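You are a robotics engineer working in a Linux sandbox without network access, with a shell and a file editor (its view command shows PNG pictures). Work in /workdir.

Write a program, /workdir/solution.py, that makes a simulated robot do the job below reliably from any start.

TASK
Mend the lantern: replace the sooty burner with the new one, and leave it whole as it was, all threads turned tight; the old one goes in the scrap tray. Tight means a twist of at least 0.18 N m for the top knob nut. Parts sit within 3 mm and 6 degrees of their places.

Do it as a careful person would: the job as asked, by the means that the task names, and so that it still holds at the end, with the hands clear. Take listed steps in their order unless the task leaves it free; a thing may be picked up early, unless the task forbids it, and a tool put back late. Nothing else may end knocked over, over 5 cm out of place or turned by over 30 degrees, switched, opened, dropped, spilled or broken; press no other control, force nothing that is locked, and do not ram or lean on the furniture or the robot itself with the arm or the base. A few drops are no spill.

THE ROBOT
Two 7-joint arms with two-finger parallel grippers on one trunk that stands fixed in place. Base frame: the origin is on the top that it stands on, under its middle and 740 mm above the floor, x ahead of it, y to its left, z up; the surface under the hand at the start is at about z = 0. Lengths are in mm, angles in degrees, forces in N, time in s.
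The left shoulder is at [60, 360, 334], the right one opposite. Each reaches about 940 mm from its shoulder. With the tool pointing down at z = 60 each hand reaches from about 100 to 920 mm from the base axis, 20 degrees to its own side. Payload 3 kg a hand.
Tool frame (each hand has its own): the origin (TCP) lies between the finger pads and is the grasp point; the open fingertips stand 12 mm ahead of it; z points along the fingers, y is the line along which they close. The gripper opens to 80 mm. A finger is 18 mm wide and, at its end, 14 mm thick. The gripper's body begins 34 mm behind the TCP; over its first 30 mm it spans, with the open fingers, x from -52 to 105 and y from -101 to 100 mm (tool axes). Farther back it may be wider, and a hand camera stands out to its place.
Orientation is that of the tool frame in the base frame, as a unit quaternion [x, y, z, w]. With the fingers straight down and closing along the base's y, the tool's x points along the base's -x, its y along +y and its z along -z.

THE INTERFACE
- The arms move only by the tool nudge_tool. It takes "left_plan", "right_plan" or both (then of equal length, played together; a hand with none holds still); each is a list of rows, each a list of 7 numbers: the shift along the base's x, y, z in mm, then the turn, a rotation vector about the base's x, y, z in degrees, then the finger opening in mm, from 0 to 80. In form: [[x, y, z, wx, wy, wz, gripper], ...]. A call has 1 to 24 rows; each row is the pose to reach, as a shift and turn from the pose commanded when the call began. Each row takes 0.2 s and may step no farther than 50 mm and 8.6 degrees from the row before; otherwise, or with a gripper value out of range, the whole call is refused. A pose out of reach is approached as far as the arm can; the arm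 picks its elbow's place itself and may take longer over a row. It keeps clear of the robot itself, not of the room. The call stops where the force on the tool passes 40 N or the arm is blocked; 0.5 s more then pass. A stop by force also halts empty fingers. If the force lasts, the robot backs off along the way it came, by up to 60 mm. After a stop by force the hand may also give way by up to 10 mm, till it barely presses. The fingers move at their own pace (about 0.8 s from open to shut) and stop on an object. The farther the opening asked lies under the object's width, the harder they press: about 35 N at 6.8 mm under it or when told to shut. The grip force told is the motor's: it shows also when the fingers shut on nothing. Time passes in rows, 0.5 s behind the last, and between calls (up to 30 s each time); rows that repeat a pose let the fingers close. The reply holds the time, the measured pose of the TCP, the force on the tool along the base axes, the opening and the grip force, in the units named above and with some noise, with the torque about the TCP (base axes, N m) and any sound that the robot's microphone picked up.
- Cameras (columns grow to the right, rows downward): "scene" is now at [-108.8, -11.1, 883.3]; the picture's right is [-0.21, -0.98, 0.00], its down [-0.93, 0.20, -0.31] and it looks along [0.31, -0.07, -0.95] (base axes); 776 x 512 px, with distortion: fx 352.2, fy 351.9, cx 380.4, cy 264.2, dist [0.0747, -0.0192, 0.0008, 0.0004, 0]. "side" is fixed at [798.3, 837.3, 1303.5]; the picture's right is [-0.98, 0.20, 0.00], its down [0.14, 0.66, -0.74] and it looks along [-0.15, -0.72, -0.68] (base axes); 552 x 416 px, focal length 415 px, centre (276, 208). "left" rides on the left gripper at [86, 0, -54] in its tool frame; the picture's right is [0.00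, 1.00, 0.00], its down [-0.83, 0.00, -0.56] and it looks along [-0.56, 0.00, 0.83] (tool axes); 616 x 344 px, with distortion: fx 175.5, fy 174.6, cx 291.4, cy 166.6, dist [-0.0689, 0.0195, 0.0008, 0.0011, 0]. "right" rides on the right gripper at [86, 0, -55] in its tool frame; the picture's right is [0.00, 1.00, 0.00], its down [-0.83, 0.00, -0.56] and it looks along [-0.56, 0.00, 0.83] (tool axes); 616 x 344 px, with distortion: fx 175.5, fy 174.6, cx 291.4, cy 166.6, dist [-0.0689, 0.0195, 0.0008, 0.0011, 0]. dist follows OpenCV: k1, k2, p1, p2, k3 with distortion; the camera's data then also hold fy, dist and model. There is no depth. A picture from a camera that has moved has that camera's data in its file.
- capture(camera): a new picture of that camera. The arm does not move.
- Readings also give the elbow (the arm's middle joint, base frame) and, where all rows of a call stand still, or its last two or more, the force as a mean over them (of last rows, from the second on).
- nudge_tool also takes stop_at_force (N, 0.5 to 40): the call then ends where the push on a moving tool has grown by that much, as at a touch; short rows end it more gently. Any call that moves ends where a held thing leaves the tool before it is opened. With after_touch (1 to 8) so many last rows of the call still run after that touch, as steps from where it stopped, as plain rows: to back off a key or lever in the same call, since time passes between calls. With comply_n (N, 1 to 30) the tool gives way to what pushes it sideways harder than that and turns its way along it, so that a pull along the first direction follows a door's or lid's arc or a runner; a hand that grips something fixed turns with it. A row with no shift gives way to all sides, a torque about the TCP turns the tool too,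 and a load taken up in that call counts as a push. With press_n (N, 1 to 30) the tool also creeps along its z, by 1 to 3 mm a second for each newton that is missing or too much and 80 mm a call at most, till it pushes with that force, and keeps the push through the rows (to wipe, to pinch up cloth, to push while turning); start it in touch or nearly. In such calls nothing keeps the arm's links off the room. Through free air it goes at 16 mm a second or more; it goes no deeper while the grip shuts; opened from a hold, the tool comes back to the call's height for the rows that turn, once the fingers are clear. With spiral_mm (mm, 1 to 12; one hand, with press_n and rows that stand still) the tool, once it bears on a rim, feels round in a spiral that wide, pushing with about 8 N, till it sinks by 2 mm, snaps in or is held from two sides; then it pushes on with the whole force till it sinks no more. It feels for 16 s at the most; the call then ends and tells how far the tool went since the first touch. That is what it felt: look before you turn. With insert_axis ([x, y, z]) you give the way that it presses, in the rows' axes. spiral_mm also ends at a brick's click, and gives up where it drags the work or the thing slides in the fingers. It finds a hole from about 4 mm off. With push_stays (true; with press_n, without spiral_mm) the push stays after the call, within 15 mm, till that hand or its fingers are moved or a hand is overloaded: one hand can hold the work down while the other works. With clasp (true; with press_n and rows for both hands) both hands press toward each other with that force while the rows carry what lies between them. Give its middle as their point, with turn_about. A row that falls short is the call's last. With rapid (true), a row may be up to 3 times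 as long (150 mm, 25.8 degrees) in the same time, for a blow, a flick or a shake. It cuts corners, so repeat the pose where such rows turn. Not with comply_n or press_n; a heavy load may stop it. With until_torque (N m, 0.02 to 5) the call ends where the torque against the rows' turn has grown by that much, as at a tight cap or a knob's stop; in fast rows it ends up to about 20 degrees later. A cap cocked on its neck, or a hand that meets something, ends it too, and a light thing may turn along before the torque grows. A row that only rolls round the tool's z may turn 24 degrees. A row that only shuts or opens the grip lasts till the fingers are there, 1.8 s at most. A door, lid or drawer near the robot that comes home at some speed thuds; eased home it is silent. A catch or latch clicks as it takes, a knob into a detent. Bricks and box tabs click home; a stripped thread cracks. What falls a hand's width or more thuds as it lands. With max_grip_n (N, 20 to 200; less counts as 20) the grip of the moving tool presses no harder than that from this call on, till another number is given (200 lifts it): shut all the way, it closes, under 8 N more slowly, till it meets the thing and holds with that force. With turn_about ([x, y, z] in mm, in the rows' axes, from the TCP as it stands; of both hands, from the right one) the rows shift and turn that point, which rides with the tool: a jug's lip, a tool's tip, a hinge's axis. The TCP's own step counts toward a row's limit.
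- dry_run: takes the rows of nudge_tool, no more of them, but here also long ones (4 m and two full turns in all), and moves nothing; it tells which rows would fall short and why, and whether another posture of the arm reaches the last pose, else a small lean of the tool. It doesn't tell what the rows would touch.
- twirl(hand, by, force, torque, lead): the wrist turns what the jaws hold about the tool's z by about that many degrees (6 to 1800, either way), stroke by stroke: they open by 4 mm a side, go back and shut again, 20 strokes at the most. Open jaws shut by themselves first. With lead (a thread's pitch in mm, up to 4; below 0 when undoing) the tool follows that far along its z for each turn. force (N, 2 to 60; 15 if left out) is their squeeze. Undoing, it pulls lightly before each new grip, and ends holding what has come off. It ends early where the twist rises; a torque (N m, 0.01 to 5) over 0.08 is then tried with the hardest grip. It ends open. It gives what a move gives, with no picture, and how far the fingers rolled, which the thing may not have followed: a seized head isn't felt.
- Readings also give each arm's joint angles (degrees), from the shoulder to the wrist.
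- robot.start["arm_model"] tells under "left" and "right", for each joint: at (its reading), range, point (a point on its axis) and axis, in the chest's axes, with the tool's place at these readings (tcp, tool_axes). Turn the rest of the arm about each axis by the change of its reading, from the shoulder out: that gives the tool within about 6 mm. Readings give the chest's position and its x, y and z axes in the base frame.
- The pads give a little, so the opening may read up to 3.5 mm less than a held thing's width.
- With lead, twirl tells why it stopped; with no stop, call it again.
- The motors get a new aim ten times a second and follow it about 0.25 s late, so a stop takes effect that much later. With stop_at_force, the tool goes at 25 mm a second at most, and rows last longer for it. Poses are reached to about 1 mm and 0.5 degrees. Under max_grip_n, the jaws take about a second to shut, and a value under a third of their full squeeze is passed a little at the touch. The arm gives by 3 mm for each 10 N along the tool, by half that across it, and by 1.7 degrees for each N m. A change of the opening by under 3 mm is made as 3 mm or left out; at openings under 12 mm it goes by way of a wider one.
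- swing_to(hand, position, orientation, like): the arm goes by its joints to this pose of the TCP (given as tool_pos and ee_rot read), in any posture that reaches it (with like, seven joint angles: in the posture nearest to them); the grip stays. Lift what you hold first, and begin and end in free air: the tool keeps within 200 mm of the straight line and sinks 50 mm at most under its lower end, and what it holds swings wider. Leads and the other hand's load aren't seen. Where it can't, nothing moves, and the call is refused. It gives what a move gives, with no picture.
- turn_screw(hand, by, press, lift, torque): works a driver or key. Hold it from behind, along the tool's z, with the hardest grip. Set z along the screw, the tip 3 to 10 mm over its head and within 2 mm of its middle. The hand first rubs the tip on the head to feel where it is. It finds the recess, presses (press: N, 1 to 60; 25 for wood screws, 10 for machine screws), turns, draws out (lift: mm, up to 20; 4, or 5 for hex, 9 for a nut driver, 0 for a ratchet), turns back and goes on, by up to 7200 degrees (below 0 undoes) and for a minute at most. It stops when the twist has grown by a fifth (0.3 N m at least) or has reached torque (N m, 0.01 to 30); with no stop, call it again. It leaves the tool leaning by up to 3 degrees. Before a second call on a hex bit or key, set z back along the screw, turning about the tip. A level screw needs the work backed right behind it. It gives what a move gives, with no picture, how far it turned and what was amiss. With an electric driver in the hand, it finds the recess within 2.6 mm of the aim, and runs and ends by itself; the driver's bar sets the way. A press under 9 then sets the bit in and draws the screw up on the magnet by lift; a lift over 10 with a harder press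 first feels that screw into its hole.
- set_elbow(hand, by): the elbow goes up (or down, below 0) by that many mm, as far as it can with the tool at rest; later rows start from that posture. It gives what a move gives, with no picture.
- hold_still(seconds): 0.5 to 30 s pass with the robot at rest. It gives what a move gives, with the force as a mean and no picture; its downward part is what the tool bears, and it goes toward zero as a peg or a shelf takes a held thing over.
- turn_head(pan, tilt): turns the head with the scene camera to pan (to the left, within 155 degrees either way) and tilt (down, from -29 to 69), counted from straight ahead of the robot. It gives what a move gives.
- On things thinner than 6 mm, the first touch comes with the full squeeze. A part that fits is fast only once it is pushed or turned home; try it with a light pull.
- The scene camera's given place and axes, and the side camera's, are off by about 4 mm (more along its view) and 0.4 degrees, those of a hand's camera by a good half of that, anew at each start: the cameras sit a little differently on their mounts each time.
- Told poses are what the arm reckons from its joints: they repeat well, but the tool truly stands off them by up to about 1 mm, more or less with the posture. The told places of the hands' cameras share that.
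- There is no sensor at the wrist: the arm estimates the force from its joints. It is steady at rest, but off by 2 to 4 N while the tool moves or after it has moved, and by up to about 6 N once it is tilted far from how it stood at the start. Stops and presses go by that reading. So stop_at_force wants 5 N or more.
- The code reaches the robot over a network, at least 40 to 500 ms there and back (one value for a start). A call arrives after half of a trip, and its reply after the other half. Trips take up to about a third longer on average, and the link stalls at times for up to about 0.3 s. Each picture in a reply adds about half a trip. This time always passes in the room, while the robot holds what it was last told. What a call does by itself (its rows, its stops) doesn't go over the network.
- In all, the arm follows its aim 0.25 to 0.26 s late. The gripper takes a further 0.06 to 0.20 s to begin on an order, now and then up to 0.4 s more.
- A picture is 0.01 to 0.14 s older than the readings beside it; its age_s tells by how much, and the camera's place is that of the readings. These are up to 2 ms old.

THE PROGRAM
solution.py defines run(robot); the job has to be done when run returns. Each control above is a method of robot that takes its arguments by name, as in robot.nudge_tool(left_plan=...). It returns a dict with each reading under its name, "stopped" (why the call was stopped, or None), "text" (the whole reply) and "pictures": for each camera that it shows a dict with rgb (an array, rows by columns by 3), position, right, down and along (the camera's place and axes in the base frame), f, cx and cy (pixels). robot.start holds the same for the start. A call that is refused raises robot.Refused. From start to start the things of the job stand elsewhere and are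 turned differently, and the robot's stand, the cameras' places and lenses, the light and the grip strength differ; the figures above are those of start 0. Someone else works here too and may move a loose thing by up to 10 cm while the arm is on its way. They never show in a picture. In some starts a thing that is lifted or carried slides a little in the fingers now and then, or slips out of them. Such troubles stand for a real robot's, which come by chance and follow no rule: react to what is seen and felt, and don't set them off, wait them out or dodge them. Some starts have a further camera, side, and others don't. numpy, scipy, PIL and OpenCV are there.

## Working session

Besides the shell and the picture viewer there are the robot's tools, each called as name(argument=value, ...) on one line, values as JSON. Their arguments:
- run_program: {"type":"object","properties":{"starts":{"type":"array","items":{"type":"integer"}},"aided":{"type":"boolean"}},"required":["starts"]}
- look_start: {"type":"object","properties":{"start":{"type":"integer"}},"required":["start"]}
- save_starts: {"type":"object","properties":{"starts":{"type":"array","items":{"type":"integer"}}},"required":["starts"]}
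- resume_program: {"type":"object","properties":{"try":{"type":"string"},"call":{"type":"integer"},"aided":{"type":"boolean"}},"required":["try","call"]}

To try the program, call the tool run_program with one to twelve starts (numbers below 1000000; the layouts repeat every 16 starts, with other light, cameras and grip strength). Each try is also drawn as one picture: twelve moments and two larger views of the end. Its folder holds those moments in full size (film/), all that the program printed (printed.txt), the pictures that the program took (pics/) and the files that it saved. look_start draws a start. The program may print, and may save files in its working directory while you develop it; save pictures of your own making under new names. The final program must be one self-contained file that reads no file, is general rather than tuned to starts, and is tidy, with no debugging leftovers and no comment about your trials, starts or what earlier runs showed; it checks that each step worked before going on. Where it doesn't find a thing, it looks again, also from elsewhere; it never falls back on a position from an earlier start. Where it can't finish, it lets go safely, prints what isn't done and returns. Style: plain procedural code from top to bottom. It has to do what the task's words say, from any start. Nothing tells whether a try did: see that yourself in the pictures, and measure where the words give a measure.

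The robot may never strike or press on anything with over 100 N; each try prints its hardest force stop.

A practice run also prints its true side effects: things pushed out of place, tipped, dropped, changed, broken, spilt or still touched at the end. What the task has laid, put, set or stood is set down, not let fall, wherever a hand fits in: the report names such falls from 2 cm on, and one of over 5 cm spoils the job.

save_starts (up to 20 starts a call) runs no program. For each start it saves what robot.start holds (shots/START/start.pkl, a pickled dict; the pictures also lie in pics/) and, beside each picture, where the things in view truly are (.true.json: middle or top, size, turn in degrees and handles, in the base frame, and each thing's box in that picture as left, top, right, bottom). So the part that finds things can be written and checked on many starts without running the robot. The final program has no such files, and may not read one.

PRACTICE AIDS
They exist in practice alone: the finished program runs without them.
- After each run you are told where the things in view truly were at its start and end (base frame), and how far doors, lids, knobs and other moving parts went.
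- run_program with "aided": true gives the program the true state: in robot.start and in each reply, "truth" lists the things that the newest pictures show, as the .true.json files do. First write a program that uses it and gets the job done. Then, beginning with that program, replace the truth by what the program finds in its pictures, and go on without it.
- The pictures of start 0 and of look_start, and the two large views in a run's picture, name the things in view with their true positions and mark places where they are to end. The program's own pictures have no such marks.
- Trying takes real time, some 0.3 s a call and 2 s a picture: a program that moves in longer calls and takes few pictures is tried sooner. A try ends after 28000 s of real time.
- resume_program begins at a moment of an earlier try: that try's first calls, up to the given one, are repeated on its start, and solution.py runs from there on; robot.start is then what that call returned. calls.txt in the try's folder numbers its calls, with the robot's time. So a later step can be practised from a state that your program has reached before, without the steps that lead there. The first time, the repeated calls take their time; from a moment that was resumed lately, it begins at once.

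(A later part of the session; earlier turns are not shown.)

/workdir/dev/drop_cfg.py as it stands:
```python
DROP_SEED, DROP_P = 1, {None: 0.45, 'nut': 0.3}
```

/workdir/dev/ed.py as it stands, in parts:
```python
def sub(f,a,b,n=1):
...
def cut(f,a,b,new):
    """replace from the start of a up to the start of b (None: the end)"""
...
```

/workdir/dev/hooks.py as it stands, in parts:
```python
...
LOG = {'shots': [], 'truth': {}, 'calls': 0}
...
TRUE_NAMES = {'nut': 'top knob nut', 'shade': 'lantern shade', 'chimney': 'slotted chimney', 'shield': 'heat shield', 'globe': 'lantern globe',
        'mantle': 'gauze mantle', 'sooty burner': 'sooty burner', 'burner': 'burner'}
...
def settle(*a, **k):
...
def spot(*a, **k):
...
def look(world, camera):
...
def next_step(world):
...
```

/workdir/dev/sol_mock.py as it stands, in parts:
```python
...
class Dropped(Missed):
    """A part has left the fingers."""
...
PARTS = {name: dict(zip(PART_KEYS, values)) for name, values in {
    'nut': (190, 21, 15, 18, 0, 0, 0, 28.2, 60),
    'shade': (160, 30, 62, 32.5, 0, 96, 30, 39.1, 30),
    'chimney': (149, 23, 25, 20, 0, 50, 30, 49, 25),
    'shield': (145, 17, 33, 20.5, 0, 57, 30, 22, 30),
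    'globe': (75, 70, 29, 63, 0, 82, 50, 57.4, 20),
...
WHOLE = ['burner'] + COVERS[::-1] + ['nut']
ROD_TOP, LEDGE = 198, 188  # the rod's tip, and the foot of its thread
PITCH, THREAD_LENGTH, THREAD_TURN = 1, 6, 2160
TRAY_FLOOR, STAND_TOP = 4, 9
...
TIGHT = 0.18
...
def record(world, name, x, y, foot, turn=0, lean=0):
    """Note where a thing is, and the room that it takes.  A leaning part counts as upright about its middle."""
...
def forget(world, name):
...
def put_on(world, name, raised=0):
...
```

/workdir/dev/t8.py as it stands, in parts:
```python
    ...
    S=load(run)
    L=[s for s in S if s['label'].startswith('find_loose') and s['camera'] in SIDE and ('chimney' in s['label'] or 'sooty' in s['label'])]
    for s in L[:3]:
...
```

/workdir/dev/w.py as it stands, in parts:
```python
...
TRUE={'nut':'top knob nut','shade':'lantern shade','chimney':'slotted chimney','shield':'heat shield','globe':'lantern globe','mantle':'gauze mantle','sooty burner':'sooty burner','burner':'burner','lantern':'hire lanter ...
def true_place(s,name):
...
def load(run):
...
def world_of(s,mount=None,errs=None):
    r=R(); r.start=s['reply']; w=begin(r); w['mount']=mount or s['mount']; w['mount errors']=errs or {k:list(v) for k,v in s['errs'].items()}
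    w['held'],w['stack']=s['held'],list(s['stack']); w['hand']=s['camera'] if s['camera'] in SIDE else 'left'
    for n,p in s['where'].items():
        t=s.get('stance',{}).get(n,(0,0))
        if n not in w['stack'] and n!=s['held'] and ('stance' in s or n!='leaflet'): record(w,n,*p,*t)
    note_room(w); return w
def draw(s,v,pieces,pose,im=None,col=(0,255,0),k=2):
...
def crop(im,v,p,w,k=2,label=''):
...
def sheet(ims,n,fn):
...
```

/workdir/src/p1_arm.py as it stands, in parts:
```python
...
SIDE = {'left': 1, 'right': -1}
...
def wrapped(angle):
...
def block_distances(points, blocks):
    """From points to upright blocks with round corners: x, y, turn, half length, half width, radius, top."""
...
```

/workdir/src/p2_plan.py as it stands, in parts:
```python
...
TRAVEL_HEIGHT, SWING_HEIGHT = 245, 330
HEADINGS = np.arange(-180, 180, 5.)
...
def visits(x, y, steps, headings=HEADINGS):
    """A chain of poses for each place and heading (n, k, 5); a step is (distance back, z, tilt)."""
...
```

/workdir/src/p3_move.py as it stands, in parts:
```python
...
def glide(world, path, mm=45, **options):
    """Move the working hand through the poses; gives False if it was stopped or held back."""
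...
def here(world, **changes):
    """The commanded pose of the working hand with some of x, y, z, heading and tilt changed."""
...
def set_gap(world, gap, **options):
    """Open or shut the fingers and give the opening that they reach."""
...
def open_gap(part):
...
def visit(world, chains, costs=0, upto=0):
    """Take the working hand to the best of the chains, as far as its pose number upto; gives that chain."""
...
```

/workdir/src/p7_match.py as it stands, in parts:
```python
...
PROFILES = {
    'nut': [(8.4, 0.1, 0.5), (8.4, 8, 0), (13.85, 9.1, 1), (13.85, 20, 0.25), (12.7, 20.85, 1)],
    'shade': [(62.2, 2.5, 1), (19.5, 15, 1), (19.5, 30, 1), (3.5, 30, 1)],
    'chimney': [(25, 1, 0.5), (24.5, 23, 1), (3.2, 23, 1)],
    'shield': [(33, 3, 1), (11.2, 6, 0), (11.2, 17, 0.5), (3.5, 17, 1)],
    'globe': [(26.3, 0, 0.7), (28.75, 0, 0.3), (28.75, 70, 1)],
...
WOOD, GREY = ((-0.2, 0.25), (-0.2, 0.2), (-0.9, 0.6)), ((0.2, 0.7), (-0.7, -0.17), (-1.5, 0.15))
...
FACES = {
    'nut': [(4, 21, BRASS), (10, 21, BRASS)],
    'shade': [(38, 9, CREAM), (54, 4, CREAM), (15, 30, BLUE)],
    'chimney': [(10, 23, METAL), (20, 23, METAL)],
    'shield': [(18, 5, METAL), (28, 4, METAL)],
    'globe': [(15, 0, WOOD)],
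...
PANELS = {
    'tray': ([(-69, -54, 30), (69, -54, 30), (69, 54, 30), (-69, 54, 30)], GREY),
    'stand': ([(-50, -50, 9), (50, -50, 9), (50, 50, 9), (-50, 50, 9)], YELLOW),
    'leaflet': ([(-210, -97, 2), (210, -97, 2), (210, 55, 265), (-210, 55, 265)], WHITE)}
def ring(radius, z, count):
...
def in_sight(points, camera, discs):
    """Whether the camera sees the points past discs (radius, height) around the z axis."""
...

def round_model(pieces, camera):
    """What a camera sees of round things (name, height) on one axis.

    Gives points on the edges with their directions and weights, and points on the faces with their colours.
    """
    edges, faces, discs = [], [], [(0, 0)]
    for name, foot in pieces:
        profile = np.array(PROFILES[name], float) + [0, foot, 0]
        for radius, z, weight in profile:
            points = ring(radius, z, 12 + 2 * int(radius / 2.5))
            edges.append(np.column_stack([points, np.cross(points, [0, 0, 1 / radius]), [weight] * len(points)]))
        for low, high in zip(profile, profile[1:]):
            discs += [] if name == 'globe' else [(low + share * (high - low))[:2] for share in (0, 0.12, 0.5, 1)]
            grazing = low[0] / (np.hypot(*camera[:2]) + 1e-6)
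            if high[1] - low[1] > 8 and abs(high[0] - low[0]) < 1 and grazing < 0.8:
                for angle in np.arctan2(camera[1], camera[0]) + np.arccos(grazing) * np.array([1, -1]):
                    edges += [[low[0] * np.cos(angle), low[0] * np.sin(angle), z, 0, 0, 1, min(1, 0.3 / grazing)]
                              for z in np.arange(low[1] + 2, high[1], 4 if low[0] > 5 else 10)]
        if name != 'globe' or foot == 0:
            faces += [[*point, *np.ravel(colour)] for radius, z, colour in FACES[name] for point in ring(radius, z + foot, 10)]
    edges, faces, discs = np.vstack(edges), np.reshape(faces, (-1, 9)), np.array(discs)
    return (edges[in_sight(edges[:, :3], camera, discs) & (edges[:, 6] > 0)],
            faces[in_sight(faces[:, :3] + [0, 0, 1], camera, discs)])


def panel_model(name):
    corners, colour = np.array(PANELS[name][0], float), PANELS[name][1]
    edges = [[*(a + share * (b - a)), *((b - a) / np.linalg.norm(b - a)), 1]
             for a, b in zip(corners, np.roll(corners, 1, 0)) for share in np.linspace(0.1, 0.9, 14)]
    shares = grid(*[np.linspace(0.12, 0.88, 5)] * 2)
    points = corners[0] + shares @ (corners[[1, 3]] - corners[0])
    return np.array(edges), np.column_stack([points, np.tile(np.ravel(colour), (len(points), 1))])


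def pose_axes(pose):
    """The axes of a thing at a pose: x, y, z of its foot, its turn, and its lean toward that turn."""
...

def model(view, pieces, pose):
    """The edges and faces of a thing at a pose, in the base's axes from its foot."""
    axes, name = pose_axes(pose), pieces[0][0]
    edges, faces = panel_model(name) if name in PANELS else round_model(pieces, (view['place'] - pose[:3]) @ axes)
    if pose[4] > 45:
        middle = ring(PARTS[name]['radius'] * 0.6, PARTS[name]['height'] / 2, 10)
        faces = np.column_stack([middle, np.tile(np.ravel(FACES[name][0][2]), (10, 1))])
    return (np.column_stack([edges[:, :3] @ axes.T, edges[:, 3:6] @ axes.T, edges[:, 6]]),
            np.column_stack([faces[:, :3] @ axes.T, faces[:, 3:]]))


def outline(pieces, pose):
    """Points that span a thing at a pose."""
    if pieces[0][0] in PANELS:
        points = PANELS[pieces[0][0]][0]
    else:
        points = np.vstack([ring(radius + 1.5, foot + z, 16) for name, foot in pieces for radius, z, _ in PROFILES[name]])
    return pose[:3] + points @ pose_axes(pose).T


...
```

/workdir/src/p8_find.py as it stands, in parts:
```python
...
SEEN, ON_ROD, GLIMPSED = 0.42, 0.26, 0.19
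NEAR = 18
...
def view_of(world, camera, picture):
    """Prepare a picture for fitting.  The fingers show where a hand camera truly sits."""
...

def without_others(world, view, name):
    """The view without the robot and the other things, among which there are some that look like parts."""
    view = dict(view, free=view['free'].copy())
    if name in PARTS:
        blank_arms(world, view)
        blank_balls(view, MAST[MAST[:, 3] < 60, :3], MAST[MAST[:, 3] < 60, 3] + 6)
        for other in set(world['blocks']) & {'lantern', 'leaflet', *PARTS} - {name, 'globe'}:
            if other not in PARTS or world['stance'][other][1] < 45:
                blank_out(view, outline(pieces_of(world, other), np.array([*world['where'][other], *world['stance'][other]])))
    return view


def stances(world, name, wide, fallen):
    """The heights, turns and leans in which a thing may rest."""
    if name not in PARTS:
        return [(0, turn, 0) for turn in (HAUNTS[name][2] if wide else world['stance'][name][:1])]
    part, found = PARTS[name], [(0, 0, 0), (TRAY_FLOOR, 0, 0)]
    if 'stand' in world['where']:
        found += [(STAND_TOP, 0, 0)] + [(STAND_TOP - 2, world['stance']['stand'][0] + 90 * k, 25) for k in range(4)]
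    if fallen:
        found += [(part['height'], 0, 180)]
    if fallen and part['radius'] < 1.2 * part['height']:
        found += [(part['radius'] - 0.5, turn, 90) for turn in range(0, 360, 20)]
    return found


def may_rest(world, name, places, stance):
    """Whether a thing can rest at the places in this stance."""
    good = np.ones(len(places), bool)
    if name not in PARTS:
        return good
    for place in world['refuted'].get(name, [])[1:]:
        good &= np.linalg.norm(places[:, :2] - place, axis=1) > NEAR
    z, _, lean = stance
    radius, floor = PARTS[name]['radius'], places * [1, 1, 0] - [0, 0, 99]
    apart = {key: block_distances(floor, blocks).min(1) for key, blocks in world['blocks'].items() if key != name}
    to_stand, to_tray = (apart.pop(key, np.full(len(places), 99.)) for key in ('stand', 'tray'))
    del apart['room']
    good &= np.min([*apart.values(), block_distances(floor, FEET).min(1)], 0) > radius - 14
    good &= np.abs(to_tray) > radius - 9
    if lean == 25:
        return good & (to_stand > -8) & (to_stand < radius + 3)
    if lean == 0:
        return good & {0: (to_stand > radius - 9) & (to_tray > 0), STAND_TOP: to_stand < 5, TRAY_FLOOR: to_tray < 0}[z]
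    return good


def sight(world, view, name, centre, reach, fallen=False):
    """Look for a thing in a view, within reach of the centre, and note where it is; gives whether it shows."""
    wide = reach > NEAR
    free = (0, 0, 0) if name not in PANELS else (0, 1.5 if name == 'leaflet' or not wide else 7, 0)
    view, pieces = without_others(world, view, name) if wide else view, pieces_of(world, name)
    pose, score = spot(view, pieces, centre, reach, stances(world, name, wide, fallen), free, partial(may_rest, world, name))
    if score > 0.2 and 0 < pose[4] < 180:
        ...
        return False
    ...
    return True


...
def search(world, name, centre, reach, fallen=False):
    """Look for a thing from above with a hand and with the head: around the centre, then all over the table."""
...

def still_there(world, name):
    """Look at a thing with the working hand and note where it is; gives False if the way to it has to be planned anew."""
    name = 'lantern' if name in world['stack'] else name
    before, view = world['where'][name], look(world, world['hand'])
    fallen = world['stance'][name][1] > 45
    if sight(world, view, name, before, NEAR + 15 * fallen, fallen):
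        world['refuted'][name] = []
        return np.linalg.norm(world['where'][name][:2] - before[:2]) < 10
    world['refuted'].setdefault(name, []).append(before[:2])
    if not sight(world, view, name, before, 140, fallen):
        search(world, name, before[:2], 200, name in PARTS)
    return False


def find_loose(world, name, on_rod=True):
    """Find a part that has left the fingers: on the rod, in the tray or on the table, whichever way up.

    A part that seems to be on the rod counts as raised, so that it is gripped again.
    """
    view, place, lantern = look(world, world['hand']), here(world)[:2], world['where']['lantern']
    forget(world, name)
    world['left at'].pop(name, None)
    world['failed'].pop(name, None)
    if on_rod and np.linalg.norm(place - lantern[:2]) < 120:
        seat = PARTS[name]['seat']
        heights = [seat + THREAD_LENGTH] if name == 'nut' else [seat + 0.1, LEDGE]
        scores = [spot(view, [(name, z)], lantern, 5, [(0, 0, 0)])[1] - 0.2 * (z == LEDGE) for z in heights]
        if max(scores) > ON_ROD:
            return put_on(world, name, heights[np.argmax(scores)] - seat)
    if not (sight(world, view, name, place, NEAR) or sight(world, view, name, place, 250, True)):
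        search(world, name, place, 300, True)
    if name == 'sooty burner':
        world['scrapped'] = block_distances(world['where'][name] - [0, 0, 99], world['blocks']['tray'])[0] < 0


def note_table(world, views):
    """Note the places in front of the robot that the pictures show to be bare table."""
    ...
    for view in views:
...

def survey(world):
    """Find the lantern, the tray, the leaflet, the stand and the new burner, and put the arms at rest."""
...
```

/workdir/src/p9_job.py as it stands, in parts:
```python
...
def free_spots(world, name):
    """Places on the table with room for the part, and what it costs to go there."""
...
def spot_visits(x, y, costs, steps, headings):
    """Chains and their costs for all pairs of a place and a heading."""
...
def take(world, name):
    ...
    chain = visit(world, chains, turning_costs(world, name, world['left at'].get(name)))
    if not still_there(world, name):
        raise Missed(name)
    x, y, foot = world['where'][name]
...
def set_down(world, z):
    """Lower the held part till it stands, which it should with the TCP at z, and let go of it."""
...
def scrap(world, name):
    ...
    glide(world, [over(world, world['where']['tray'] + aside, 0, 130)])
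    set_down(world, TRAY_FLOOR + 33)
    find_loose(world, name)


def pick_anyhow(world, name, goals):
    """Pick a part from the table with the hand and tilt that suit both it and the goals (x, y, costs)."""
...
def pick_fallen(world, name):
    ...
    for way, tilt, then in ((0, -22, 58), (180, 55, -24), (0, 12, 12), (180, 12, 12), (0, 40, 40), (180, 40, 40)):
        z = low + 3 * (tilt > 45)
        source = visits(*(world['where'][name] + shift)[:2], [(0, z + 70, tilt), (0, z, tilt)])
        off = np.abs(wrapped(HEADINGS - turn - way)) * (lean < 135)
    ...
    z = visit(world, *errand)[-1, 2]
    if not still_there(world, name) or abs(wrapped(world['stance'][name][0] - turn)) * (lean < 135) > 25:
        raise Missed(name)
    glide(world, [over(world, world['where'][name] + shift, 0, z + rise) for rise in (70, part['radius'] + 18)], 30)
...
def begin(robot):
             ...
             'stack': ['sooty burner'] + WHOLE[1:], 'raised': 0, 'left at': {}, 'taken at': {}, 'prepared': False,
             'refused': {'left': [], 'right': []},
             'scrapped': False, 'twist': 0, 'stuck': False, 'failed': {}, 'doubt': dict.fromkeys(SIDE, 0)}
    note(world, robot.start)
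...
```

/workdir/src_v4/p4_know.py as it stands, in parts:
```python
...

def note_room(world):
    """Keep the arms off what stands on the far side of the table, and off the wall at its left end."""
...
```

```bash
cd /workdir; cat src/p1_arm.py | head -75
```

```text
# ---------------------------------------------------------------- the arms

SIDE = {'left': 1, 'right': -1}
OTHER = {'left': 'right', 'right': 'left'}
LOWEST = np.array([-164, -99, -164, 6, -164, -33, -209.])
HIGHEST = np.array([164, 99, 164, 174, 164, 179, 119.])
# The joints and the TCP of the upright right arm, from its shoulder.
POINTS = np.array([[0, 0, 0], [0, 0, 0], [0, 0, 316], [82.5, 0, 316], [0, 0, 700], [0, 0, 700],
                   [-88, 0, 807], [-88, 0, 907.]])
# Its shape as capsules: link, the two ends, radius.  Link 8 is the hand, counted from the TCP.
CAPSULES = [
    (0, (0, 0, -290), (0, 0, -200), 62), (0, (-90, 0, -285), (-45, 0, -285), 62),
    (1, (0, 0, -170), (0, -20, -90), 60), (1, (0, -40, -50), (0, -75, 0), 58),
    (2, (0, 75, 0), (0, -20, 0), 58), (2, (0, 45, 45), (0, 20, 90), 58), (2, (0, 10, 140), (0, 0, 190), 58),
    (3, (10, 10, 250), (82, 60, 316), 55), (4, (82, 0, 316), (82, -60, 316), 53),
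    (4, (45, -35, 350), (10, -10, 385), 55), (5, (0, 0, 440), (0, 10, 490), 57),
    (5, (0, 55, 530), (0, 92, 655), 38), (5, (0, 82, 700), (0, 40, 700), 50),
    (6, (0, -5, 700), (-45, 0, 695), 47), (6, (-88, 0, 665), (-88, 0, 735), 46),
    (7, (-88, 0, 775), (-88, 0, 775), 46), (8, (0, -75, -124), (0, 75, -124), 22),
    (8, (0, -72, -72), (0, 72, -72), 32), (8, (0, -82, -52), (0, 82, -52), 20),
    (8, (-38, -40, -58), (-38, 40, -58), 17), (8, (45, 0, -88), (45, 0, -88), 14),
    (8, (89, 0, -66), (89, 0, -66), 23)]
FINGER = np.array([[0, 7, 2, 11], [0, 13, -14, 12], [0, 20, -28, 13.]])
SWIVELS = np.array([1, 18, -18, 36, -36, 54, -54, 72, -72, 90, -90.])
# Resting postures that keep the shoulder housings and the forearms away from the work.
REST = {'left': np.array([-80, -4, 98, 42, 0, 40, -20.]), 'right': np.array([-112, 12, 107, 48, 0, 42, -20.])}


def capsule_balls(a, b, radius):
    a, b = np.array(a, float), np.array(b, float)
    count = 1 + int(np.ceil(np.linalg.norm(b - a) / (1.2 * radius)))
    return np.column_stack([np.linspace(a, b, count), np.full(count, radius)])


BALL_LINK = np.concatenate([[c[0]] * len(capsule_balls(*c[1:])) for c in CAPSULES])
BALLS = np.vstack([capsule_balls(*c[1:]) for c in CAPSULES])
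# The head's mast with its foot and bracket, and the space behind it, which the arms stay out of.
MAST = np.vstack([capsule_balls((-5, 0, 100), (-145, 0, 850), 22), capsule_balls((0, 0, 0), (0, 0, 45), 52),
                  capsule_balls((-90, 0, 90), (58, 0, 90), 27), capsule_balls((-150, 0, 100), (-290, 0, 850), 60)])
COLUMNS = np.vstack([capsule_balls((60, y, 50), (60, y, 334), 75) for y in (360, -360)])


def wrapped(angle):
    return (np.asarray(angle) + 180) % 360 - 180


def tool_axes(pose):
    """The tool's x, y and z axes as the columns of a matrix."""
    heading, tilt = np.radians(pose[..., 3]), np.radians(pose[..., 4])
    ch, sh, ct, st = np.cos(heading), np.sin(heading), np.cos(tilt), np.sin(tilt)
    return np.stack([np.stack([ch * ct, sh, ch * st], -1), np.stack([sh * ct, -ch, sh * st], -1),
                     np.stack([st, 0 * st, -ct], -1)], -2)


def link_frames(hand, q):
    """For n postures: the axes (n, 9, 3, 3) and origins (n, 9, 3) of the base, the links and the TCP."""
    axes = np.tile(np.eye(3), (len(q), 9, 1, 1))
    origins = np.tile([60., 360 * SIDE[hand], 334], (len(q), 9, 1))
    for i in range(8):
        axes[:, i + 1] = axes[:, i]
        origins[:, i + 1] = origins[:, i] + axes[:, i] @ (POINTS[i] - POINTS[max(i - 1, 0)])
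        if i < 7:
            angle = np.radians(q[:, i:i + 1]) * (1 if i % 2 else -SIDE[hand])
            a, b = (2, 0) if i % 2 else (0, 1)
            axes[:, i + 1, :, a] = np.cos(angle) * axes[:, i, :, a] + np.sin(angle) * axes[:, i, :, b]
            axes[:, i + 1, :, b] = np.cos(angle) * axes[:, i, :, b] - np.sin(angle) * axes[:, i, :, a]
    return axes, origins


def arm_balls(hand, q, gap=80):
    """Balls that cover the arm: centres (n, b, 3), radii and links."""
    axes, origins = link_frames(hand, q)
    finger = FINGER + [0, gap / 2, 0, 0]
    balls = np.vstack([BALLS, finger, finger * [1, -1, 1, 1]])
    link = np.concatenate([BALL_LINK, [8] * 6])
```

```bash
cd /workdir/dev; cat > t9.py <<'E'
from w import *
# wide searches for loose parts: true and false scores
ims=[]
for run in sys.argv[1:]:
    S=load(run)
    for s in S:
        if not s['label'].startswith(('find_loose','search')): continue
        n=s['label'].split(' ',1)[1].replace(' 300 True','').replace(' 200 True','')
        if n not in PARTS: continue
        w=world_of(s); 
        if s['camera'] not in SIDE: w['mount errors']={k:list(v) for k,v in s['errs'].items()}
        v=view_of(w,s['camera'],s['picture']); forget(w,n)
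        tp=true_place(s,n); tilt=(s['T'].get(TRUE[n]) or {}).get('tilt')
        c=v['tcp'][:2] if 'tcp' in v else (tp[:2] if tp is not None else (200,0))
        if tp is not None and tp[2]<10 and tilt<10 and np.linalg.norm(tp[:2]-c)<15: continue
        lan=w['where']['lantern']; seat=PARTS[n]['seat']
        rod=spot(v,[(n,seat+(THREAD_LENGTH if n=='nut' else .1))],lan,5,[(0,0,0)])[1]
        vv=without_others(w,v,n)
        pose,sc=spot(vv,[(n,0)],c,250,stances(w,n,True,True),(0,0,0),partial(may_rest,w,n))
        if sc>0.2 and 0<pose[4]<180: pose,sc=settle(vv,[(n,0)],pose,[1,1,0,8,4])
        good=tp is not None and np.linalg.norm(pose[:2]-tp[:2])<30 and tp[2]<40
        print(run[-7:],s['call'],s['camera'],n,'true',tp,tilt,'d%.0f'%np.linalg.norm(c-lan[:2]),'rod %.2f'%rod,'table %.2f'%sc,pose.round(),'GOOD' if good else 'false',flush=True)
        if not good and sc>0.38: ims.append(crop(draw(s,vv,[(n,0)],pose),vv,pose[:3],110,2,'%s %.2f'%(n,sc)))
if ims: sheet(ims,6,'a.png')
E
timeout 570 python3 t9.py 031_start{3,4,5,6,7,8,9,11}
```

```text
_start3 91 left nut true [ 344.  -115.     2.5] 55 d97 rod 0.06 table 0.48 [ 343. -116.    0.    0.    0.] GOOD
_start3 104 left shade true [ 104. -156.  160.] 0 d1 rod 0.94 table 0.12 [   2. -208.   30.    0.  180.] false
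_start3 142 left chimney true [ 54.  -92.   12.5] 90 d118 rod 0.40 table 0.37 [224. 177.  23.   0. 180.] false
_start3 152 left chimney true [ 54.  -92.   12.5] 90 d1 rod 0.35 table 0.67 [ 180. -406.   24.  198.   87.] false
_start4 164 right chimney true [  83.  -132.   149.5] 0 d124 rod 0.66 table 0.29 [  26. -193.   24.  208.   93.] false
_start4 167 right chimney true [  83.  -132.   149.5] 0 d166 rod 0.57 table 0.23 [187.  47.  24.   1.  92.] false
_start4 168 scene chimney true [  83.  -132.   149.5] 0 d2 rod 0.35 table 0.60 [ 207. -338.   24.  195.   99.] false
_start5 143 left chimney true [133.  -78.    0.5] 0 d121 rod 0.34 table 0.71 [132. -78.   0.   0.   0.] GOOD
_start5 157 left shield true [110.   43.    0.5] 0 d121 rod 0.11 table 0.80 [110.  43.   0.   0.   0.] GOOD
_start5 169 left globe true [  77. -148.   75.] 0 d1 rod 0.81 table 0.36 [  29. -230.   28.   -4.   85.] false
_start5 198 left mantle true [  78. -148.   99.] 0 d1 rod 0.46 table 0.19 [ 159. -262.   14.  180.   90.] false
_start5 234 right sooty burner true [  78. -148.   75.] 0 d134 rod 0.59 table 0.32 [173. 219.  16. 174.  90.] false
_start5 237 right sooty burner true [  78. -148.   75.] 0 d174 rod 0.66 table 0.42 [137. 212.  16.   3.  89.] false
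_start5 308 right burner true [460.  97.   4.] 90 d459 rod 0.14 table 0.61 [455.  98.  24.   0. 180.] GOOD
_start6 253 left nut true [  81.  -198.   195.5] 0 d1 rod 0.78 table 0.28 [  86. -142.   14.  261.   85.] false
_start6 336 left globe true [  80. -197.   75.] 0 d67 rod 0.59 table 0.39 [ 230. -316.    7.   98.   26.] false
_start6 365 left mantle true [ 55. 125.  -5.] 90 d88 rod 0.20 table 0.56 [ 48. 113.  14.  57.  99.] GOOD
_start6 383 right mantle true [ 79. 208.  -5.] 90 d327 rod 0.00 table 0.63 [ 79. 202.  36.   0. 180.] GOOD
_start6 492 left globe true [ 163. -144.    0.] 0 d83 rod 0.54 table 0.58 [ 164. -144.    0.    0.    0.] GOOD
_start6 502 left globe true [ 163. -144.    0.] 0 d1 rod 0.66 table 0.59 [ 165. -142.    0.    0.    0.] GOOD
_start7 124 right shade true [171. 219.   4.] 168 d64 rod 0.07 table 0.67 [173. 221.  30.   0. 180.] GOOD
_start8 92 left nut true [300.   17.    4.5] 90 d126 rod 0.07 table 0.50 [297.  16.   0.   0.   0.] GOOD
_start8 125 left chimney true [  24.  -138.   166.5] 54 d119 rod 0.38 table 0.46 [  45. -244.   24.   -1.   82.] false
_start8 135 left chimney true [  25.  -140.   166.5] 55 d0 rod 0.19 table 0.47 [-112. -316.   24.  351.   95.] false
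_start9 191 left sooty burner true [ 158. -173.   75.] 0 d4 rod 0.58 table 0.19 [221. -33.  24.   0. 180.] false
_start9 357 left chimney true None None d66 rod 0.33 table 0.68 [ 188. -380.   24.  176.   88.] false
_start9 367 left chimney true None None d0 rod 0.37 table 0.44 [ 287. -157.   23.    0.  180.] false
start11 24 right burner true [ 165. -422.    9.] 0 d398 rod 0.13 table 0.90 [ 165. -422.   24.    0.  180.] GOOD
start11 132 right chimney true [224.  -53.    0.5] 0 d125 rod 0.26 table 0.74 [225. -53.   0.   0.   0.] GOOD
start11 161 right globe true [136. -23.  75.] 0 d0 rod 0.68 table 0.27 [ 124. -255.   28.   -3.   88.] false
start11 359 right shade true [443. 296.   0.] 0 d360 rod 0.16 table 0.94 [444. 296.   0.   0.   0.] GOOD
```

View /workdir/pics/a.png

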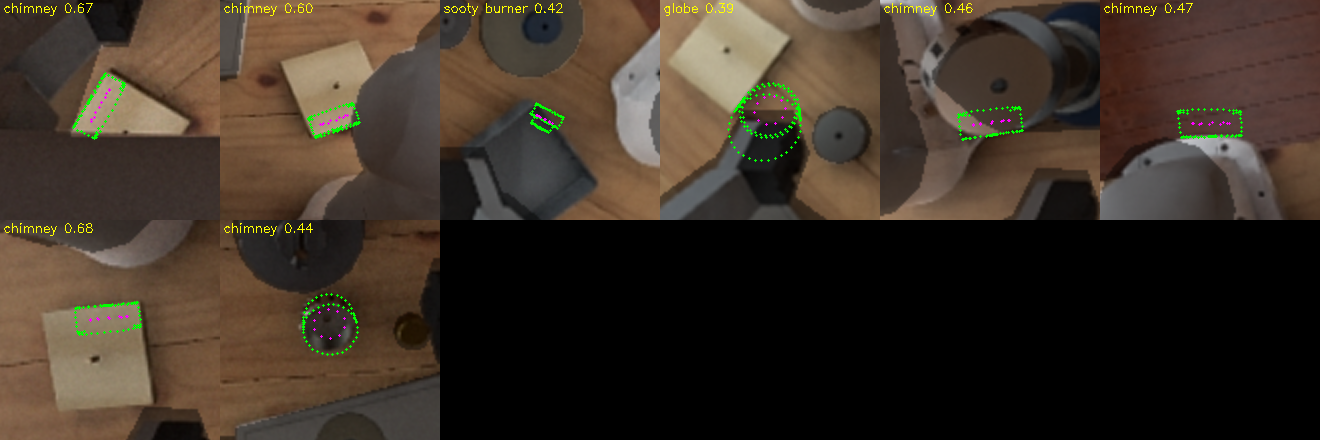

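```bash
cd /workdir/dev; cat > t10.py <<'E'
from w import *
ims=[]
for run,call,n in [('031_start3',142,'chimney'),('031_start3',152,'chimney'),('031_start3',91,'nut'),('031_start8',92,'nut'),('031_start6',365,'mantle'),('031_start6',383,'mantle'),('031_start5',308,'burner')]:
    s=[s for s in load(run) if s['call']==call][0]; w=world_of(s); v=view_of(w,s['camera'],s['picture']); forget(w,n)
    tp=true_place(s,n); vv=without_others(w,v,n)
    r=PARTS[n]['radius']
    st=[(r-.5,t,90) for t in range(0,360,20)]+([(7,t,57) for t in range(0,360,20)] if n=='nut' else [])
    for view in (vv,v):
        pose,sc=spot(view,[(n,0)],tp,30,st); pose,sc=settle(view,[(n,0)],pose,[1,1,0,8,4])
        print(run,call,n,tp,pose.round(),'%.2f'%sc, s['T'][TRUE[n]].get('tilt'), s['T'][TRUE[n]].get('yaw'))
    ims.append(crop(draw(s,vv,[(n,0)],pose,k=4),vv,pose[:3],110,4,'%s %.2f'%(n,sc)))
    im=cv2.resize(s['picture']['rgb'][:,:,::-1],None,fx=4,fy=4,interpolation=cv2.INTER_CUBIC); ims.append(crop(im,vv,pose[:3],110,4))
sheet(ims,8,'a.png')
E
timeout 570 python3 t10.py
```

```text
031_start3 142 chimney [ 54.  -92.   12.5] [  36. -102.   24.  337.   96.] 0.41 90 -116.0
031_start3 142 chimney [ 54.  -92.   12.5] [  36. -102.   24.  337.   96.] 0.41 90 -116.0
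031_start3 152 chimney [ 54.  -92.   12.5] [ 39. -98.  24. 337.  92.] 0.48 90 -116.0
031_start3 152 chimney [ 54.  -92.   12.5] [ 39. -98.  24. 337.  92.] 0.48 90 -116.0
031_start3 91 nut [ 344.  -115.     2.5] [ 351. -106.    7.  245.   54.] 0.53 55 -148.0
031_start3 91 nut [ 344.  -115.     2.5] [ 348. -107.    7.  248.   51.] 0.67 55 -148.0
031_start8 92 nut [300.   17.    4.5] [311.  19.   7. 192.  52.] 0.51 90 24.0
031_start8 92 nut [300.   17.    4.5] [311.  19.   7. 192.  52.] 0.51 90 24.0
031_start6 365 mantle [ 55. 125.  -5.] [ 69. 136.  14. 228.  82.] 0.49 90 135.0
031_start6 365 mantle [ 55. 125.  -5.] [ 69. 136.  14. 228.  82.] 0.49 90 135.0
031_start6 383 mantle [ 79. 208.  -5.] [ 99. 202.  14. 170.  87.] 0.57 90 170.0
031_start6 383 mantle [ 79. 208.  -5.] [ 99. 202.  14. 170.  87.] 0.57 90 170.0
031_start5 308 burner [460.  97.   4.] [462.  91.  16. 140.  82.] 0.37 90 -54.0
031_start5 308 burner [460.  97.   4.] [462.  91.  16. 140.  82.] 0.37 90 -54.0
```

View /workdir/pics/a.png

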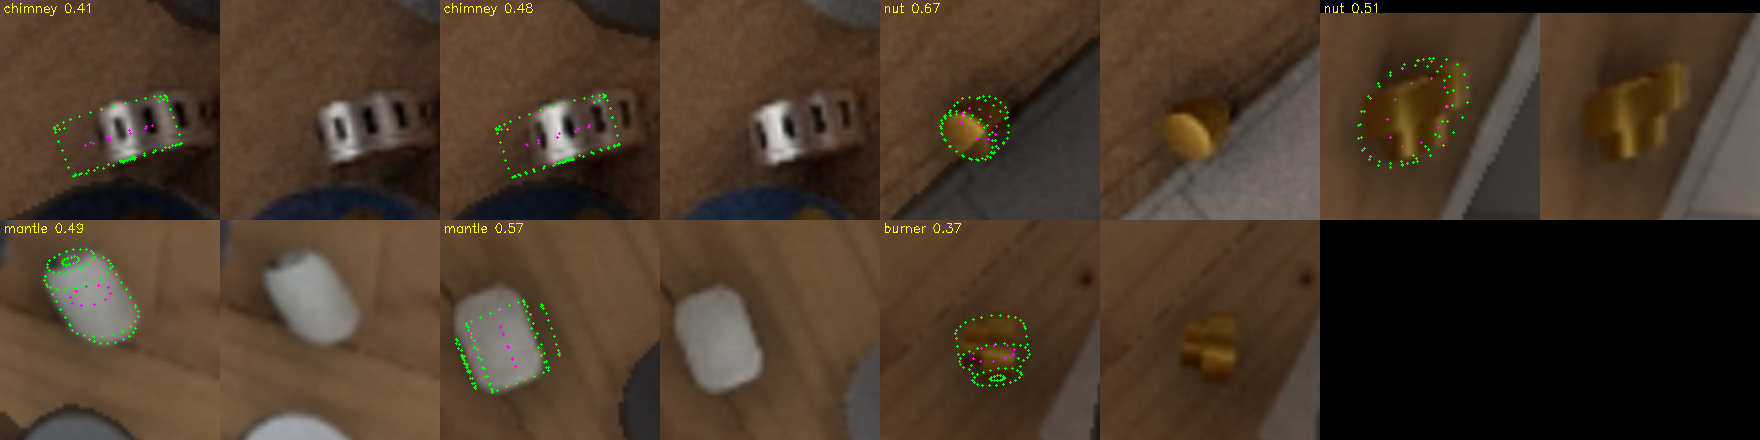

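```bash
cd /workdir/dev; python3 -c "
from w import *
S=load('031_start6')
for s in S:
    if s['call'] in (365,383): print(s['T']['gauze mantle'])
S=load('031_start8')
for s in S:
    if s['call'] in (92,): print(s['T']['top knob nut'])
"; cat build.sh; grep -n -E "^>|DROP|SIGHT|SETBACK|Stopped" ../runs/031_start6/log.txt | awk '/DROP mantle/{d=1} d' | cut -c1-150 | head -32
```

```text
{'name': 'gauze mantle', 'centre': [55.0, 125.0, 13.0], 'size': [28.0, 28.0, 36.0], 'yaw': 135.0, 'tilt': 90, 'foot_top_z': [-5.0, 31.0]}
{'name': 'gauze mantle', 'centre': [79.0, 208.0, 13.0], 'size': [28.0, 28.0, 36.0], 'yaw': 170.0, 'tilt': 90, 'foot_top_z': [-5.0, 31.0]}
{'name': 'top knob nut', 'centre': [300.0, 17.0, 15.0], 'size': [29.0, 29.0, 21.0], 'yaw': 24.0, 'tilt': 90, 'foot_top_z': [-1.0, 30.0]}
#!/bin/bash
# build.sh aided|logged|final [out]
cd /workdir; OUT=${2:-solution.py}
case $1 in
 aided) set -f; F="src/p[0-9]*.py dev/aided.py dev/hooks.py";;
 logged) set -f; F="src/p[0-9]*.py dev/hooks.py";;
 drops) set -f; F="src/p[0-9]*.py dev/hooks.py dev/drop_cfg.py dev/drops.py";;
 final) set -f; F="src/p[0-9]*.py";;
esac
python3 - $OUT $F <<'P'
import sys,glob
parts=[open(f).read().strip('\n') for a in sys.argv[2:] for f in sorted(glob.glob(a))]
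open(sys.argv[1],'w').write('\n\n\n'.join(parts)+'\n')
P
python3 -m py_compile $OUT && wc -l $OUT
446:DROP mantle
451:> find_loose mantle
452:    SIGHT left mantle reach 18  NO 0.07 true [ 55. 125.  -5.] T 90
453:    SIGHT left mantle reach 250 F ok 0.56 [ 57.2 128.5  -7.2] [57.2 98.6] err [ 2.2  3.5 -2.2] T 90
454:SETBACK Dropped('mantle')
455:> pick_fallen mantle
456:> rest left
463:    SIGHT right mantle reach 33 F ok 0.67 [ 56.1 126.4  -3.4] [46.8 86.6] err [1.1 1.4 1.6] T 90
468:> park mantle
469:DROP mantle
474:> find_loose mantle
475:    SIGHT right mantle reach 18  NO 0.07 true [ 79. 208.  -5.] T 90
476:    SIGHT right mantle reach 250 F ok 0.64 [ 79.3 202.    0. ] [  0. 180.] err [ 0.3 -6.   5. ] T 90
477:SETBACK Dropped('mantle')
478:> pick_fallen mantle
482:    SIGHT right mantle reach 33 F ok 0.79 [ 79.9 207.2  -4.8] [80.  90.8] err [ 0.9 -0.8  0.2] T 90
487:> park mantle
505:    SIGHT right mantle reach 18  ok 0.88 [ 320.4 -389.4    0. ] [0. 0.] err [0.4 0.6 0. ] T 180
506:> take sooty burner
509:    SIGHT right lantern reach 18  ok 0.79 [  80.8 -197.8    0. ] [0. 0.] err [-0.3 -0.8  0. ] T 0
515:> scrap sooty burner
518:    SIGHT right tray reach 18  ok 0.72 [259.5 272.6   0. ] [76.2  0. ] err [2.5 0.6 0. ] T 0
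525:> find_loose sooty burner
526:    SIGHT right sooty burner reach 18  ok 0.83 [264.8 276.5   4. ] [0. 0.] err [-0.2 -0.5  0. ] T 0
527:> take burner
529:    SIGHT right burner reach 18  ok 0.82 [164.5 -58.    0. ] [0. 0.] err [0.5 0.  0. ] T 0
535:> thread burner
538:    SIGHT right lantern reach 18  ok 0.38 [  81.1 -197.7    0. ] [0. 0.] err [ 0.1 -0.7  0. ] T 0
547:> take mantle
552:    SIGHT right mantle reach 18  ok 0.88 [ 320.2 -389.5    0. ] [0. 0.] err [0.2 0.5 0. ] T 180
558:> thread mantle
564:    SIGHT right lantern reach 18  ok 0.66 [  81.5 -197.3    0. ] [0. 0.] err [ 0.5 -0.3  0. ] T 0
```

```bash
cd /workdir; cat > dev/topple.py <<'E'

# ================================================================ development only: topple each part once
TOP = {'done': set(), 'rng': None, 'tries': {}}
_park, _place, _pf = park, place_held, pick_fallen
def topple(world, name):
    rng = TOP['rng'] = TOP['rng'] or np.random.default_rng(int(abs(world['where']['lantern'][0]) * 1000) + TOP_SEED)
    TOP['done'].add(name); part = PARTS[name]; back, z, tilt = world['steps'][-1]
    other = 58 if tilt < 15 else -27; low = rng.uniform(40, 95) + (name == 'globe') * 25
    x, y, c = free_spots(world, name); c = c + rng.uniform(0, 2, len(c))
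    chain = visit(world, *spot_visits(x, y, c, [(0, low + 60, tilt), (0, low + 50, other), (0, low, other)], HEADINGS[::3]), upto=2)
    print('DROP', name); world['held'] = None; set_gap(world, open_gap(part)); place = here(world)[:2]
    glide(world, [here(world, z=low + 60), here(world, z=TRAVEL_HEIGHT)], 25)
    LOG['op'] = 'view ' + name; look(world, world['hand']); look(world, 'scene')
    p = true_place(name)
    if p is not None and p[2] > -40 and TOP_VIEWS:
        for t in (-22, 55, 12):
            try: visit(world, visits(p[0], p[1], [(0, 90, t)]), rng.uniform(0, 9, len(HEADINGS))); look(world, world['hand'])
            except Blocked: pass
        glide(world, [here(world, z=TRAVEL_HEIGHT)], 25)
    raise Dropped(name)
def park(world, name, spots=None):
    if name not in TOP['done'] and name in ('nut', 'chimney', 'globe', 'mantle', 'burner'): return topple(world, name)
    return _park(world, name, spots)
def place_held(world):
    if world['held'] == 'sooty burner' and 'sooty burner' not in TOP['done']: return topple(world, 'sooty burner')
    return _place(world)
def mend(world):
    survey(world); last, n = None, 0
    for k in range(70):
        if world['scrapped'] and not TOP_ALL or world['stack'] == WHOLE and world['twist'] >= TIGHT: return
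        try: next_step(world)
        except (Missed, Trouble) as e:
            bad = [p for p in TOP['done'] if p != world['held'] and p not in world['stack'] and (p not in world['blocks'] or world['stance'][p][1] > 45)]
            for p in bad:
                TOP['tries'][p] = TOP['tries'].get(p, 0) + 1
                if isinstance(e, Trouble) or TOP['tries'][p] > 5:
                    print('SETBACK GIVEUP', p, e); t = LOG['truth'].get(TRUE_NAMES[p], ([900, 900], 0))[0]; record(world, p, t[0], t[1], 0)
                    world['doubt'] = dict.fromkeys(SIDE, 0); world['prepared'] |= p == 'burner'
                    if p == 'sooty burner': return
            if isinstance(e, Trouble) and not bad: raise
E
echo "TOP_SEED, TOP_VIEWS, TOP_ALL = 1, True, False" > dev/top_cfg.py
sed -i 's#^ final)# topple) set -f; F="src/p[0-9]*.py dev/hooks.py dev/top_cfg.py dev/topple.py";;\n final)#' dev/build.sh
cp -r src src_v5
python3 - <<'E'
import sys; sys.path.insert(0,'/workdir/dev')
from ed import *
print(open('/workdir/dev/ed.py').read())
E
grep -n "def \|class " dev/mock.py | head -40
```

```text
def sub(f,a,b,n=1):
    f='/workdir/'+f; s=open(f).read(); assert s.count(a)>=1,(f,a); open(f,'w').write(s.replace(a,b,n))
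def cut(f,a,b,new):
    """replace from the start of a up to the start of b (None: the end)"""
    f='/workdir/'+f; s=open(f).read(); i=s.index(a); j=s.index(b,i+1) if b else len(s); open(f,'w').write(s[:i]+new+s[j:])

5:def SAVE(*a): pass
6:class Mock:
7:    class Refused(Exception): pass
8:    def __init__(s,i,seed=0):
15:    def fk(s,h):
17:    def truth(s):
21:    def reply(s,stopped=None):
26:    def capture(s,camera): s.t+=.5; return s.reply()
27:    def hold_still(s,seconds): s.t+=seconds; return s.reply()
28:    def dry_run(s,**k): s.t+=.3; return {'text':'ok'}
29:    def check(s,h):
34:    def swing_to(s,hand,position,orientation,like):
40:    def support(s,n,xy):
44:    def nudge_tool(s,left_plan=None,right_plan=None,**k):
```

```bash
cd /workdir; python3 - <<'E'
import sys; sys.path.insert(0,'/workdir/dev')
from ed import *
f='src/p7_match.py'
cut(f,"def round_model(pieces, camera):","def panel_model",'''def side_edges(low, high, camera):
    """Points, directions and weights of the two lines along which a camera's view grazes a cone."""
    slope = (high[0] - low[0]) / (high[1] - low[1])
    grazing = (low[0] + slope * (camera[2] - low[1])) / (np.hypot(*camera[:2]) + 1e-6)
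    if abs(grazing) > 0.8:
        return []
    angles = np.arctan2(camera[1], camera[0]) + np.arccos(grazing) * np.array([1, -1])
    return [[*(low[0] + slope * (z - low[1])) * way, z, *slope * way, 1, 0.3 / max(0.3, grazing)]
            for way in np.column_stack([np.cos(angles), np.sin(angles)])
            for z in np.arange(low[1] + 2, high[1], 4 if low[0] > 5 else 10)]


def round_model(pieces, camera, fallen):
    """What a camera sees of round things (name, height) on one axis.

    Gives points on the edges with their directions and weights, and points on the faces with their colours.
    """
    edges, faces, discs = [], [], [(0, 0)]
    for name, foot in pieces:
        profile = np.array(PROFILES[name], float) + [0, foot, 0]
        for radius, z, weight in profile:
            points = ring(radius, z, 12 + 2 * int(radius / 2.5))
            edges.append(np.column_stack([points, np.cross(points, [0, 0, 1 / radius]), [weight] * len(points)]))
        for low, high in zip(profile, profile[1:]):
            discs += [] if name == 'globe' else [(low + share * (high - low))[:2] for share in (0, 0.12, 0.5, 1)]
            if high[1] - low[1] > 4 and (fallen or high[1] - low[1] > 8 and abs(high[0] - low[0]) < 1):
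                edges += side_edges(low, high, camera)
        if name != 'globe' or foot == 0:
            faces += [[*point, *np.ravel(colour)] for radius, z, colour in FACES[name] for point in ring(radius, z + foot, 10)]
    edges, faces, discs = np.vstack(edges), np.reshape(faces, (-1, 9)), np.array(discs)
    return (edges[in_sight(edges[:, :3], camera, discs) & (edges[:, 6] > 0)],
            faces[in_sight(faces[:, :3] + [0, 0, 1], camera, discs)])


''')
cut(f,"def model(view, pieces, pose):","def outline",'''def model(view, pieces, pose):
    """The edges and faces of a thing at a pose, in the base's axes from its foot.

    A fallen part is known by its colour just inside its outline and by the wood just outside.
    """
    axes, name, ray, fallen = pose_axes(pose), pieces[0][0], view['place'] - pose[:3], pose[4] > 45
    edges, faces = panel_model(name) if name in PANELS else round_model(pieces, ray @ axes, fallen)
    faces = np.column_stack([faces[:, :3] @ axes.T, faces[:, 3:]])
    if fallen:
        points, ways = outline(pieces, pose) - pose[:3], np.cross(ring(1, 0, 16), ray / np.linalg.norm(ray))
        rim = points[(points @ ways.T).argmax(0)]
        faces = np.vstack([np.column_stack([rim + shift * ways, np.tile(np.ravel(colour), (len(ways), 1))])
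                           for shift, colour in ((-6, FACES[name][0][2]), (3, WOOD))])
    return np.column_stack([edges[:, :3] @ axes.T, edges[:, 3:6] @ axes.T, edges[:, 6]]), faces


''')
f='src/p8_find.py'
sub(f,"def without_others(world, view, name):","def without_others(world, view, name, fallen):")
sub(f,"""        for other in set(world['blocks']) & {'lantern', 'leaflet', *PARTS} - {name, 'globe'}:
""","""        for other in set(world['blocks']) & {'lantern', 'leaflet', *PARTS, *['stand'] * fallen} - {name, 'globe'}:
""")
sub(f,"""        found += [(part['radius'] - 0.5, turn, 90) for turn in range(0, 360, 20)]
""","""        found += [(part['radius'] - 0.5, turn, 90) for turn in range(0, 360, 20)]
    if fallen and name == 'nut':
        found += [(7, turn, 57) for turn in range(0, 360, 20)]
""")
sub(f,"without_others(world, view, name) if wide","without_others(world, view, name, fallen and name != 'burner') if wide")
sub(f,"""    good &= np.abs(to_tray) > radius - 9
""","""    good &= (np.abs(to_tray) > radius - 9) & (places[:, 0] > -20)
""")
cut(f,"def still_there","def note_table",'''def still_there(world, name):
    """Look at a thing with the working hand and note where it is; gives False if the way to it has to be planned anew."""
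    name = 'lantern' if name in world['stack'] else name
    before, (turn, lean), view = world['where'][name], world['stance'][name], look(world, world['hand'])
    loose = name in world['loose']
    if sight(world, view, name, before, NEAR + 15 * loose, loose):
        world['refuted'][name] = []
        swung = np.linalg.norm(pose_axes([0, 0, 0, turn, lean])[:, 2] - pose_axes([0, 0, 0, *world['stance'][name]])[:, 2])
        return np.linalg.norm(world['where'][name][:2] - before[:2]) < 10 and swung < 0.55
    world['refuted'].setdefault(name, []).append(before[:2])
    if not sight(world, view, name, before, 140, loose):
        search(world, name, before[:2], 200, name in PARTS)
    return False


def find_loose(world, name, on_rod=True):
    """Find a part that has left the fingers: on the rod, in the tray or on the table, whichever way up.

    A part that seems to be on the rod counts as raised, so that it is gripped again.
    """
    view, place, lantern = look(world, world['hand']), here(world)[:2], world['where']['lantern']
    forget(world, name)
    world['left at'].pop(name, None)
    world['failed'].pop(name, None)
    world['loose'].add(name)
    seat, scores = PARTS[name]['seat'], [0]
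    heights = [seat + THREAD_LENGTH] if name == 'nut' else [seat + 0.1, LEDGE]
    if on_rod and np.linalg.norm(place - lantern[:2]) < 200:
        scores = [spot(view, [(name, z)], lantern, 5, [(0, 0, 0)])[1] - 0.2 * (z == LEDGE) for z in heights]
    if max(scores) > SEEN or not sight(world, view, name, place, 250, True):
        if max(scores) > ON_ROD:
            return put_on(world, name, heights[np.argmax(scores)] - seat)
        search(world, name, place, 300, True)


''')
f='src/p9_job.py'
sub(f,"""    set_down(world, TRAY_FLOOR + 33)
    find_loose(world, name)
""","""    set_down(world, TRAY_FLOOR + 33)
    if not sight(world, look(world, world['hand']), name, here(world), NEAR):
        find_loose(world, name, on_rod=False)
    world['scrapped'] = block_distances(world['where'][name] - [0, 0, 99], world['blocks']['tray'])[0] < 0
""")
sub(f,"""    if not still_there(world, name) or abs(wrapped(world['stance'][name][0] - turn)) * (lean < 135) > 25:
""","""    if not still_there(world, name):
""")
sub(f,"""'refused': {'left': [], 'right': []},
""","""'refused': {'left': [], 'right': []}, 'loose': set(),
""")
E
grep -n "scrapped" src/*.py; sed -n '/^def pick_anyhow/,/^def pick_fallen/p' src/p9_job.py | tail -16
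```

```text
src/p9_job.py:252:    world['scrapped'] = block_distances(world['where'][name] - [0, 0, 99], world['blocks']['tray'])[0] < 0
src/p9_job.py:515:             'scrapped': False, 'twist': 0, 'stuck': False, 'failed': {}, 'doubt': dict.fromkeys(SIDE, 0)}
src/p9_job.py:533:        if name in PARTS and world['stance'][name][1] > 45 and not (name == 'sooty burner' and world['scrapped']):
src/p9_job.py:538:        if world['scrapped']:
src/p9_job.py:558:    elif not world['scrapped'] or name != WHOLE[len(world['stack'])] or world['steps'] != table_steps(name):
src/p9_job.py:634:    left = [] if world['scrapped'] else ['the old burner is not in the scrap tray']
        visit(world, source, costs)
    finally:
        world['blocks']['stand'] = stand
    if not still_there(world, name):
        raise Missed(name)
    x, y, foot = world['where'][name]
    glide(world, [over(world, (x, y), world['steps'][0][0], foot + grip + rise) for rise in (60, 24)], 30)
    if feel_down(world, foot + grip, foot + grip + 4) < foot + grip + 8:
        if widths[0] < set_gap(world, part['width'] - 8, max_grip_n=part['squeeze']) < widths[1]:
            return lift(world, name)
    set_gap(world, gap)
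    glide(world, [here(world, z=foot + grip + 60)], 25)
    fail(world, name)


def pick_fallen(world, name):
```

```bash
cd /workdir; python3 - <<'E'
import sys; sys.path.insert(0,'/workdir/dev')
from ed import *
f='src/p9_job.py'
sub(f,"""    world['scrapped'] = block_distances(world['where'][name] - [0, 0, 99], world['blocks']['tray'])[0] < 0
""","")
sub(f,"'scrapped': False, ","")
sub(f,"world['scrapped']","scrapped(world)",99)
sub(f,"""        z = low + 3 * (tilt > 45)
""","""        z, then = low + 3 * (tilt > 45), np.clip(then, tilt - lean, tilt + lean)
""")
sub('src/p4_know.py',"def note_room","""def scrapped(world):
    \"\"\"Whether the old burner is known to lie in the tray.\"\"\"
    if 'sooty burner' in world['stack'] or 'sooty burner' not in world['blocks']:
        return False
    return block_distances(world['where']['sooty burner'] - [0, 0, 99], world['blocks']['tray'])[0] < 0


def note_room""")
sub('dev/topple.py',"world['scrapped']","scrapped(world)",9)
sub('dev/t9.py',"without_others(w,v,n)","without_others(w,v,n,n!='burner')")
sub('dev/t10.py',"without_others(w,v,n)","without_others(w,v,n,n!='burner')")
E
grep -n "scrapped" dev/aided.py dev/mock.py dev/hooks.py; cd dev; timeout 570 python3 t10.py | awk 'NR%2'
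```

```text
031_start3 142 chimney [ 54.  -92.   12.5] [ 52. -71.  24. 328.  96.] 0.38 90 -116.0
031_start3 152 chimney [ 54.  -92.   12.5] [ 39. -98.  24. 337.  92.] 0.46 90 -116.0
031_start3 91 nut [ 344.  -115.     2.5] [ 351. -106.    7.  245.   54.] 0.54 55 -148.0
031_start8 92 nut [300.   17.    4.5] [311.  19.   7. 192.  52.] 0.50 90 24.0
031_start6 365 mantle [ 55. 125.  -5.] [ 69. 136.  14. 228.  82.] 0.49 90 135.0
031_start6 383 mantle [ 79. 208.  -5.] [ 99. 202.  14. 170.  87.] 0.49 90 170.0
031_start5 308 burner [460.  97.   4.] [462.  91.  16. 140.  82.] 0.37 90 -54.0
```

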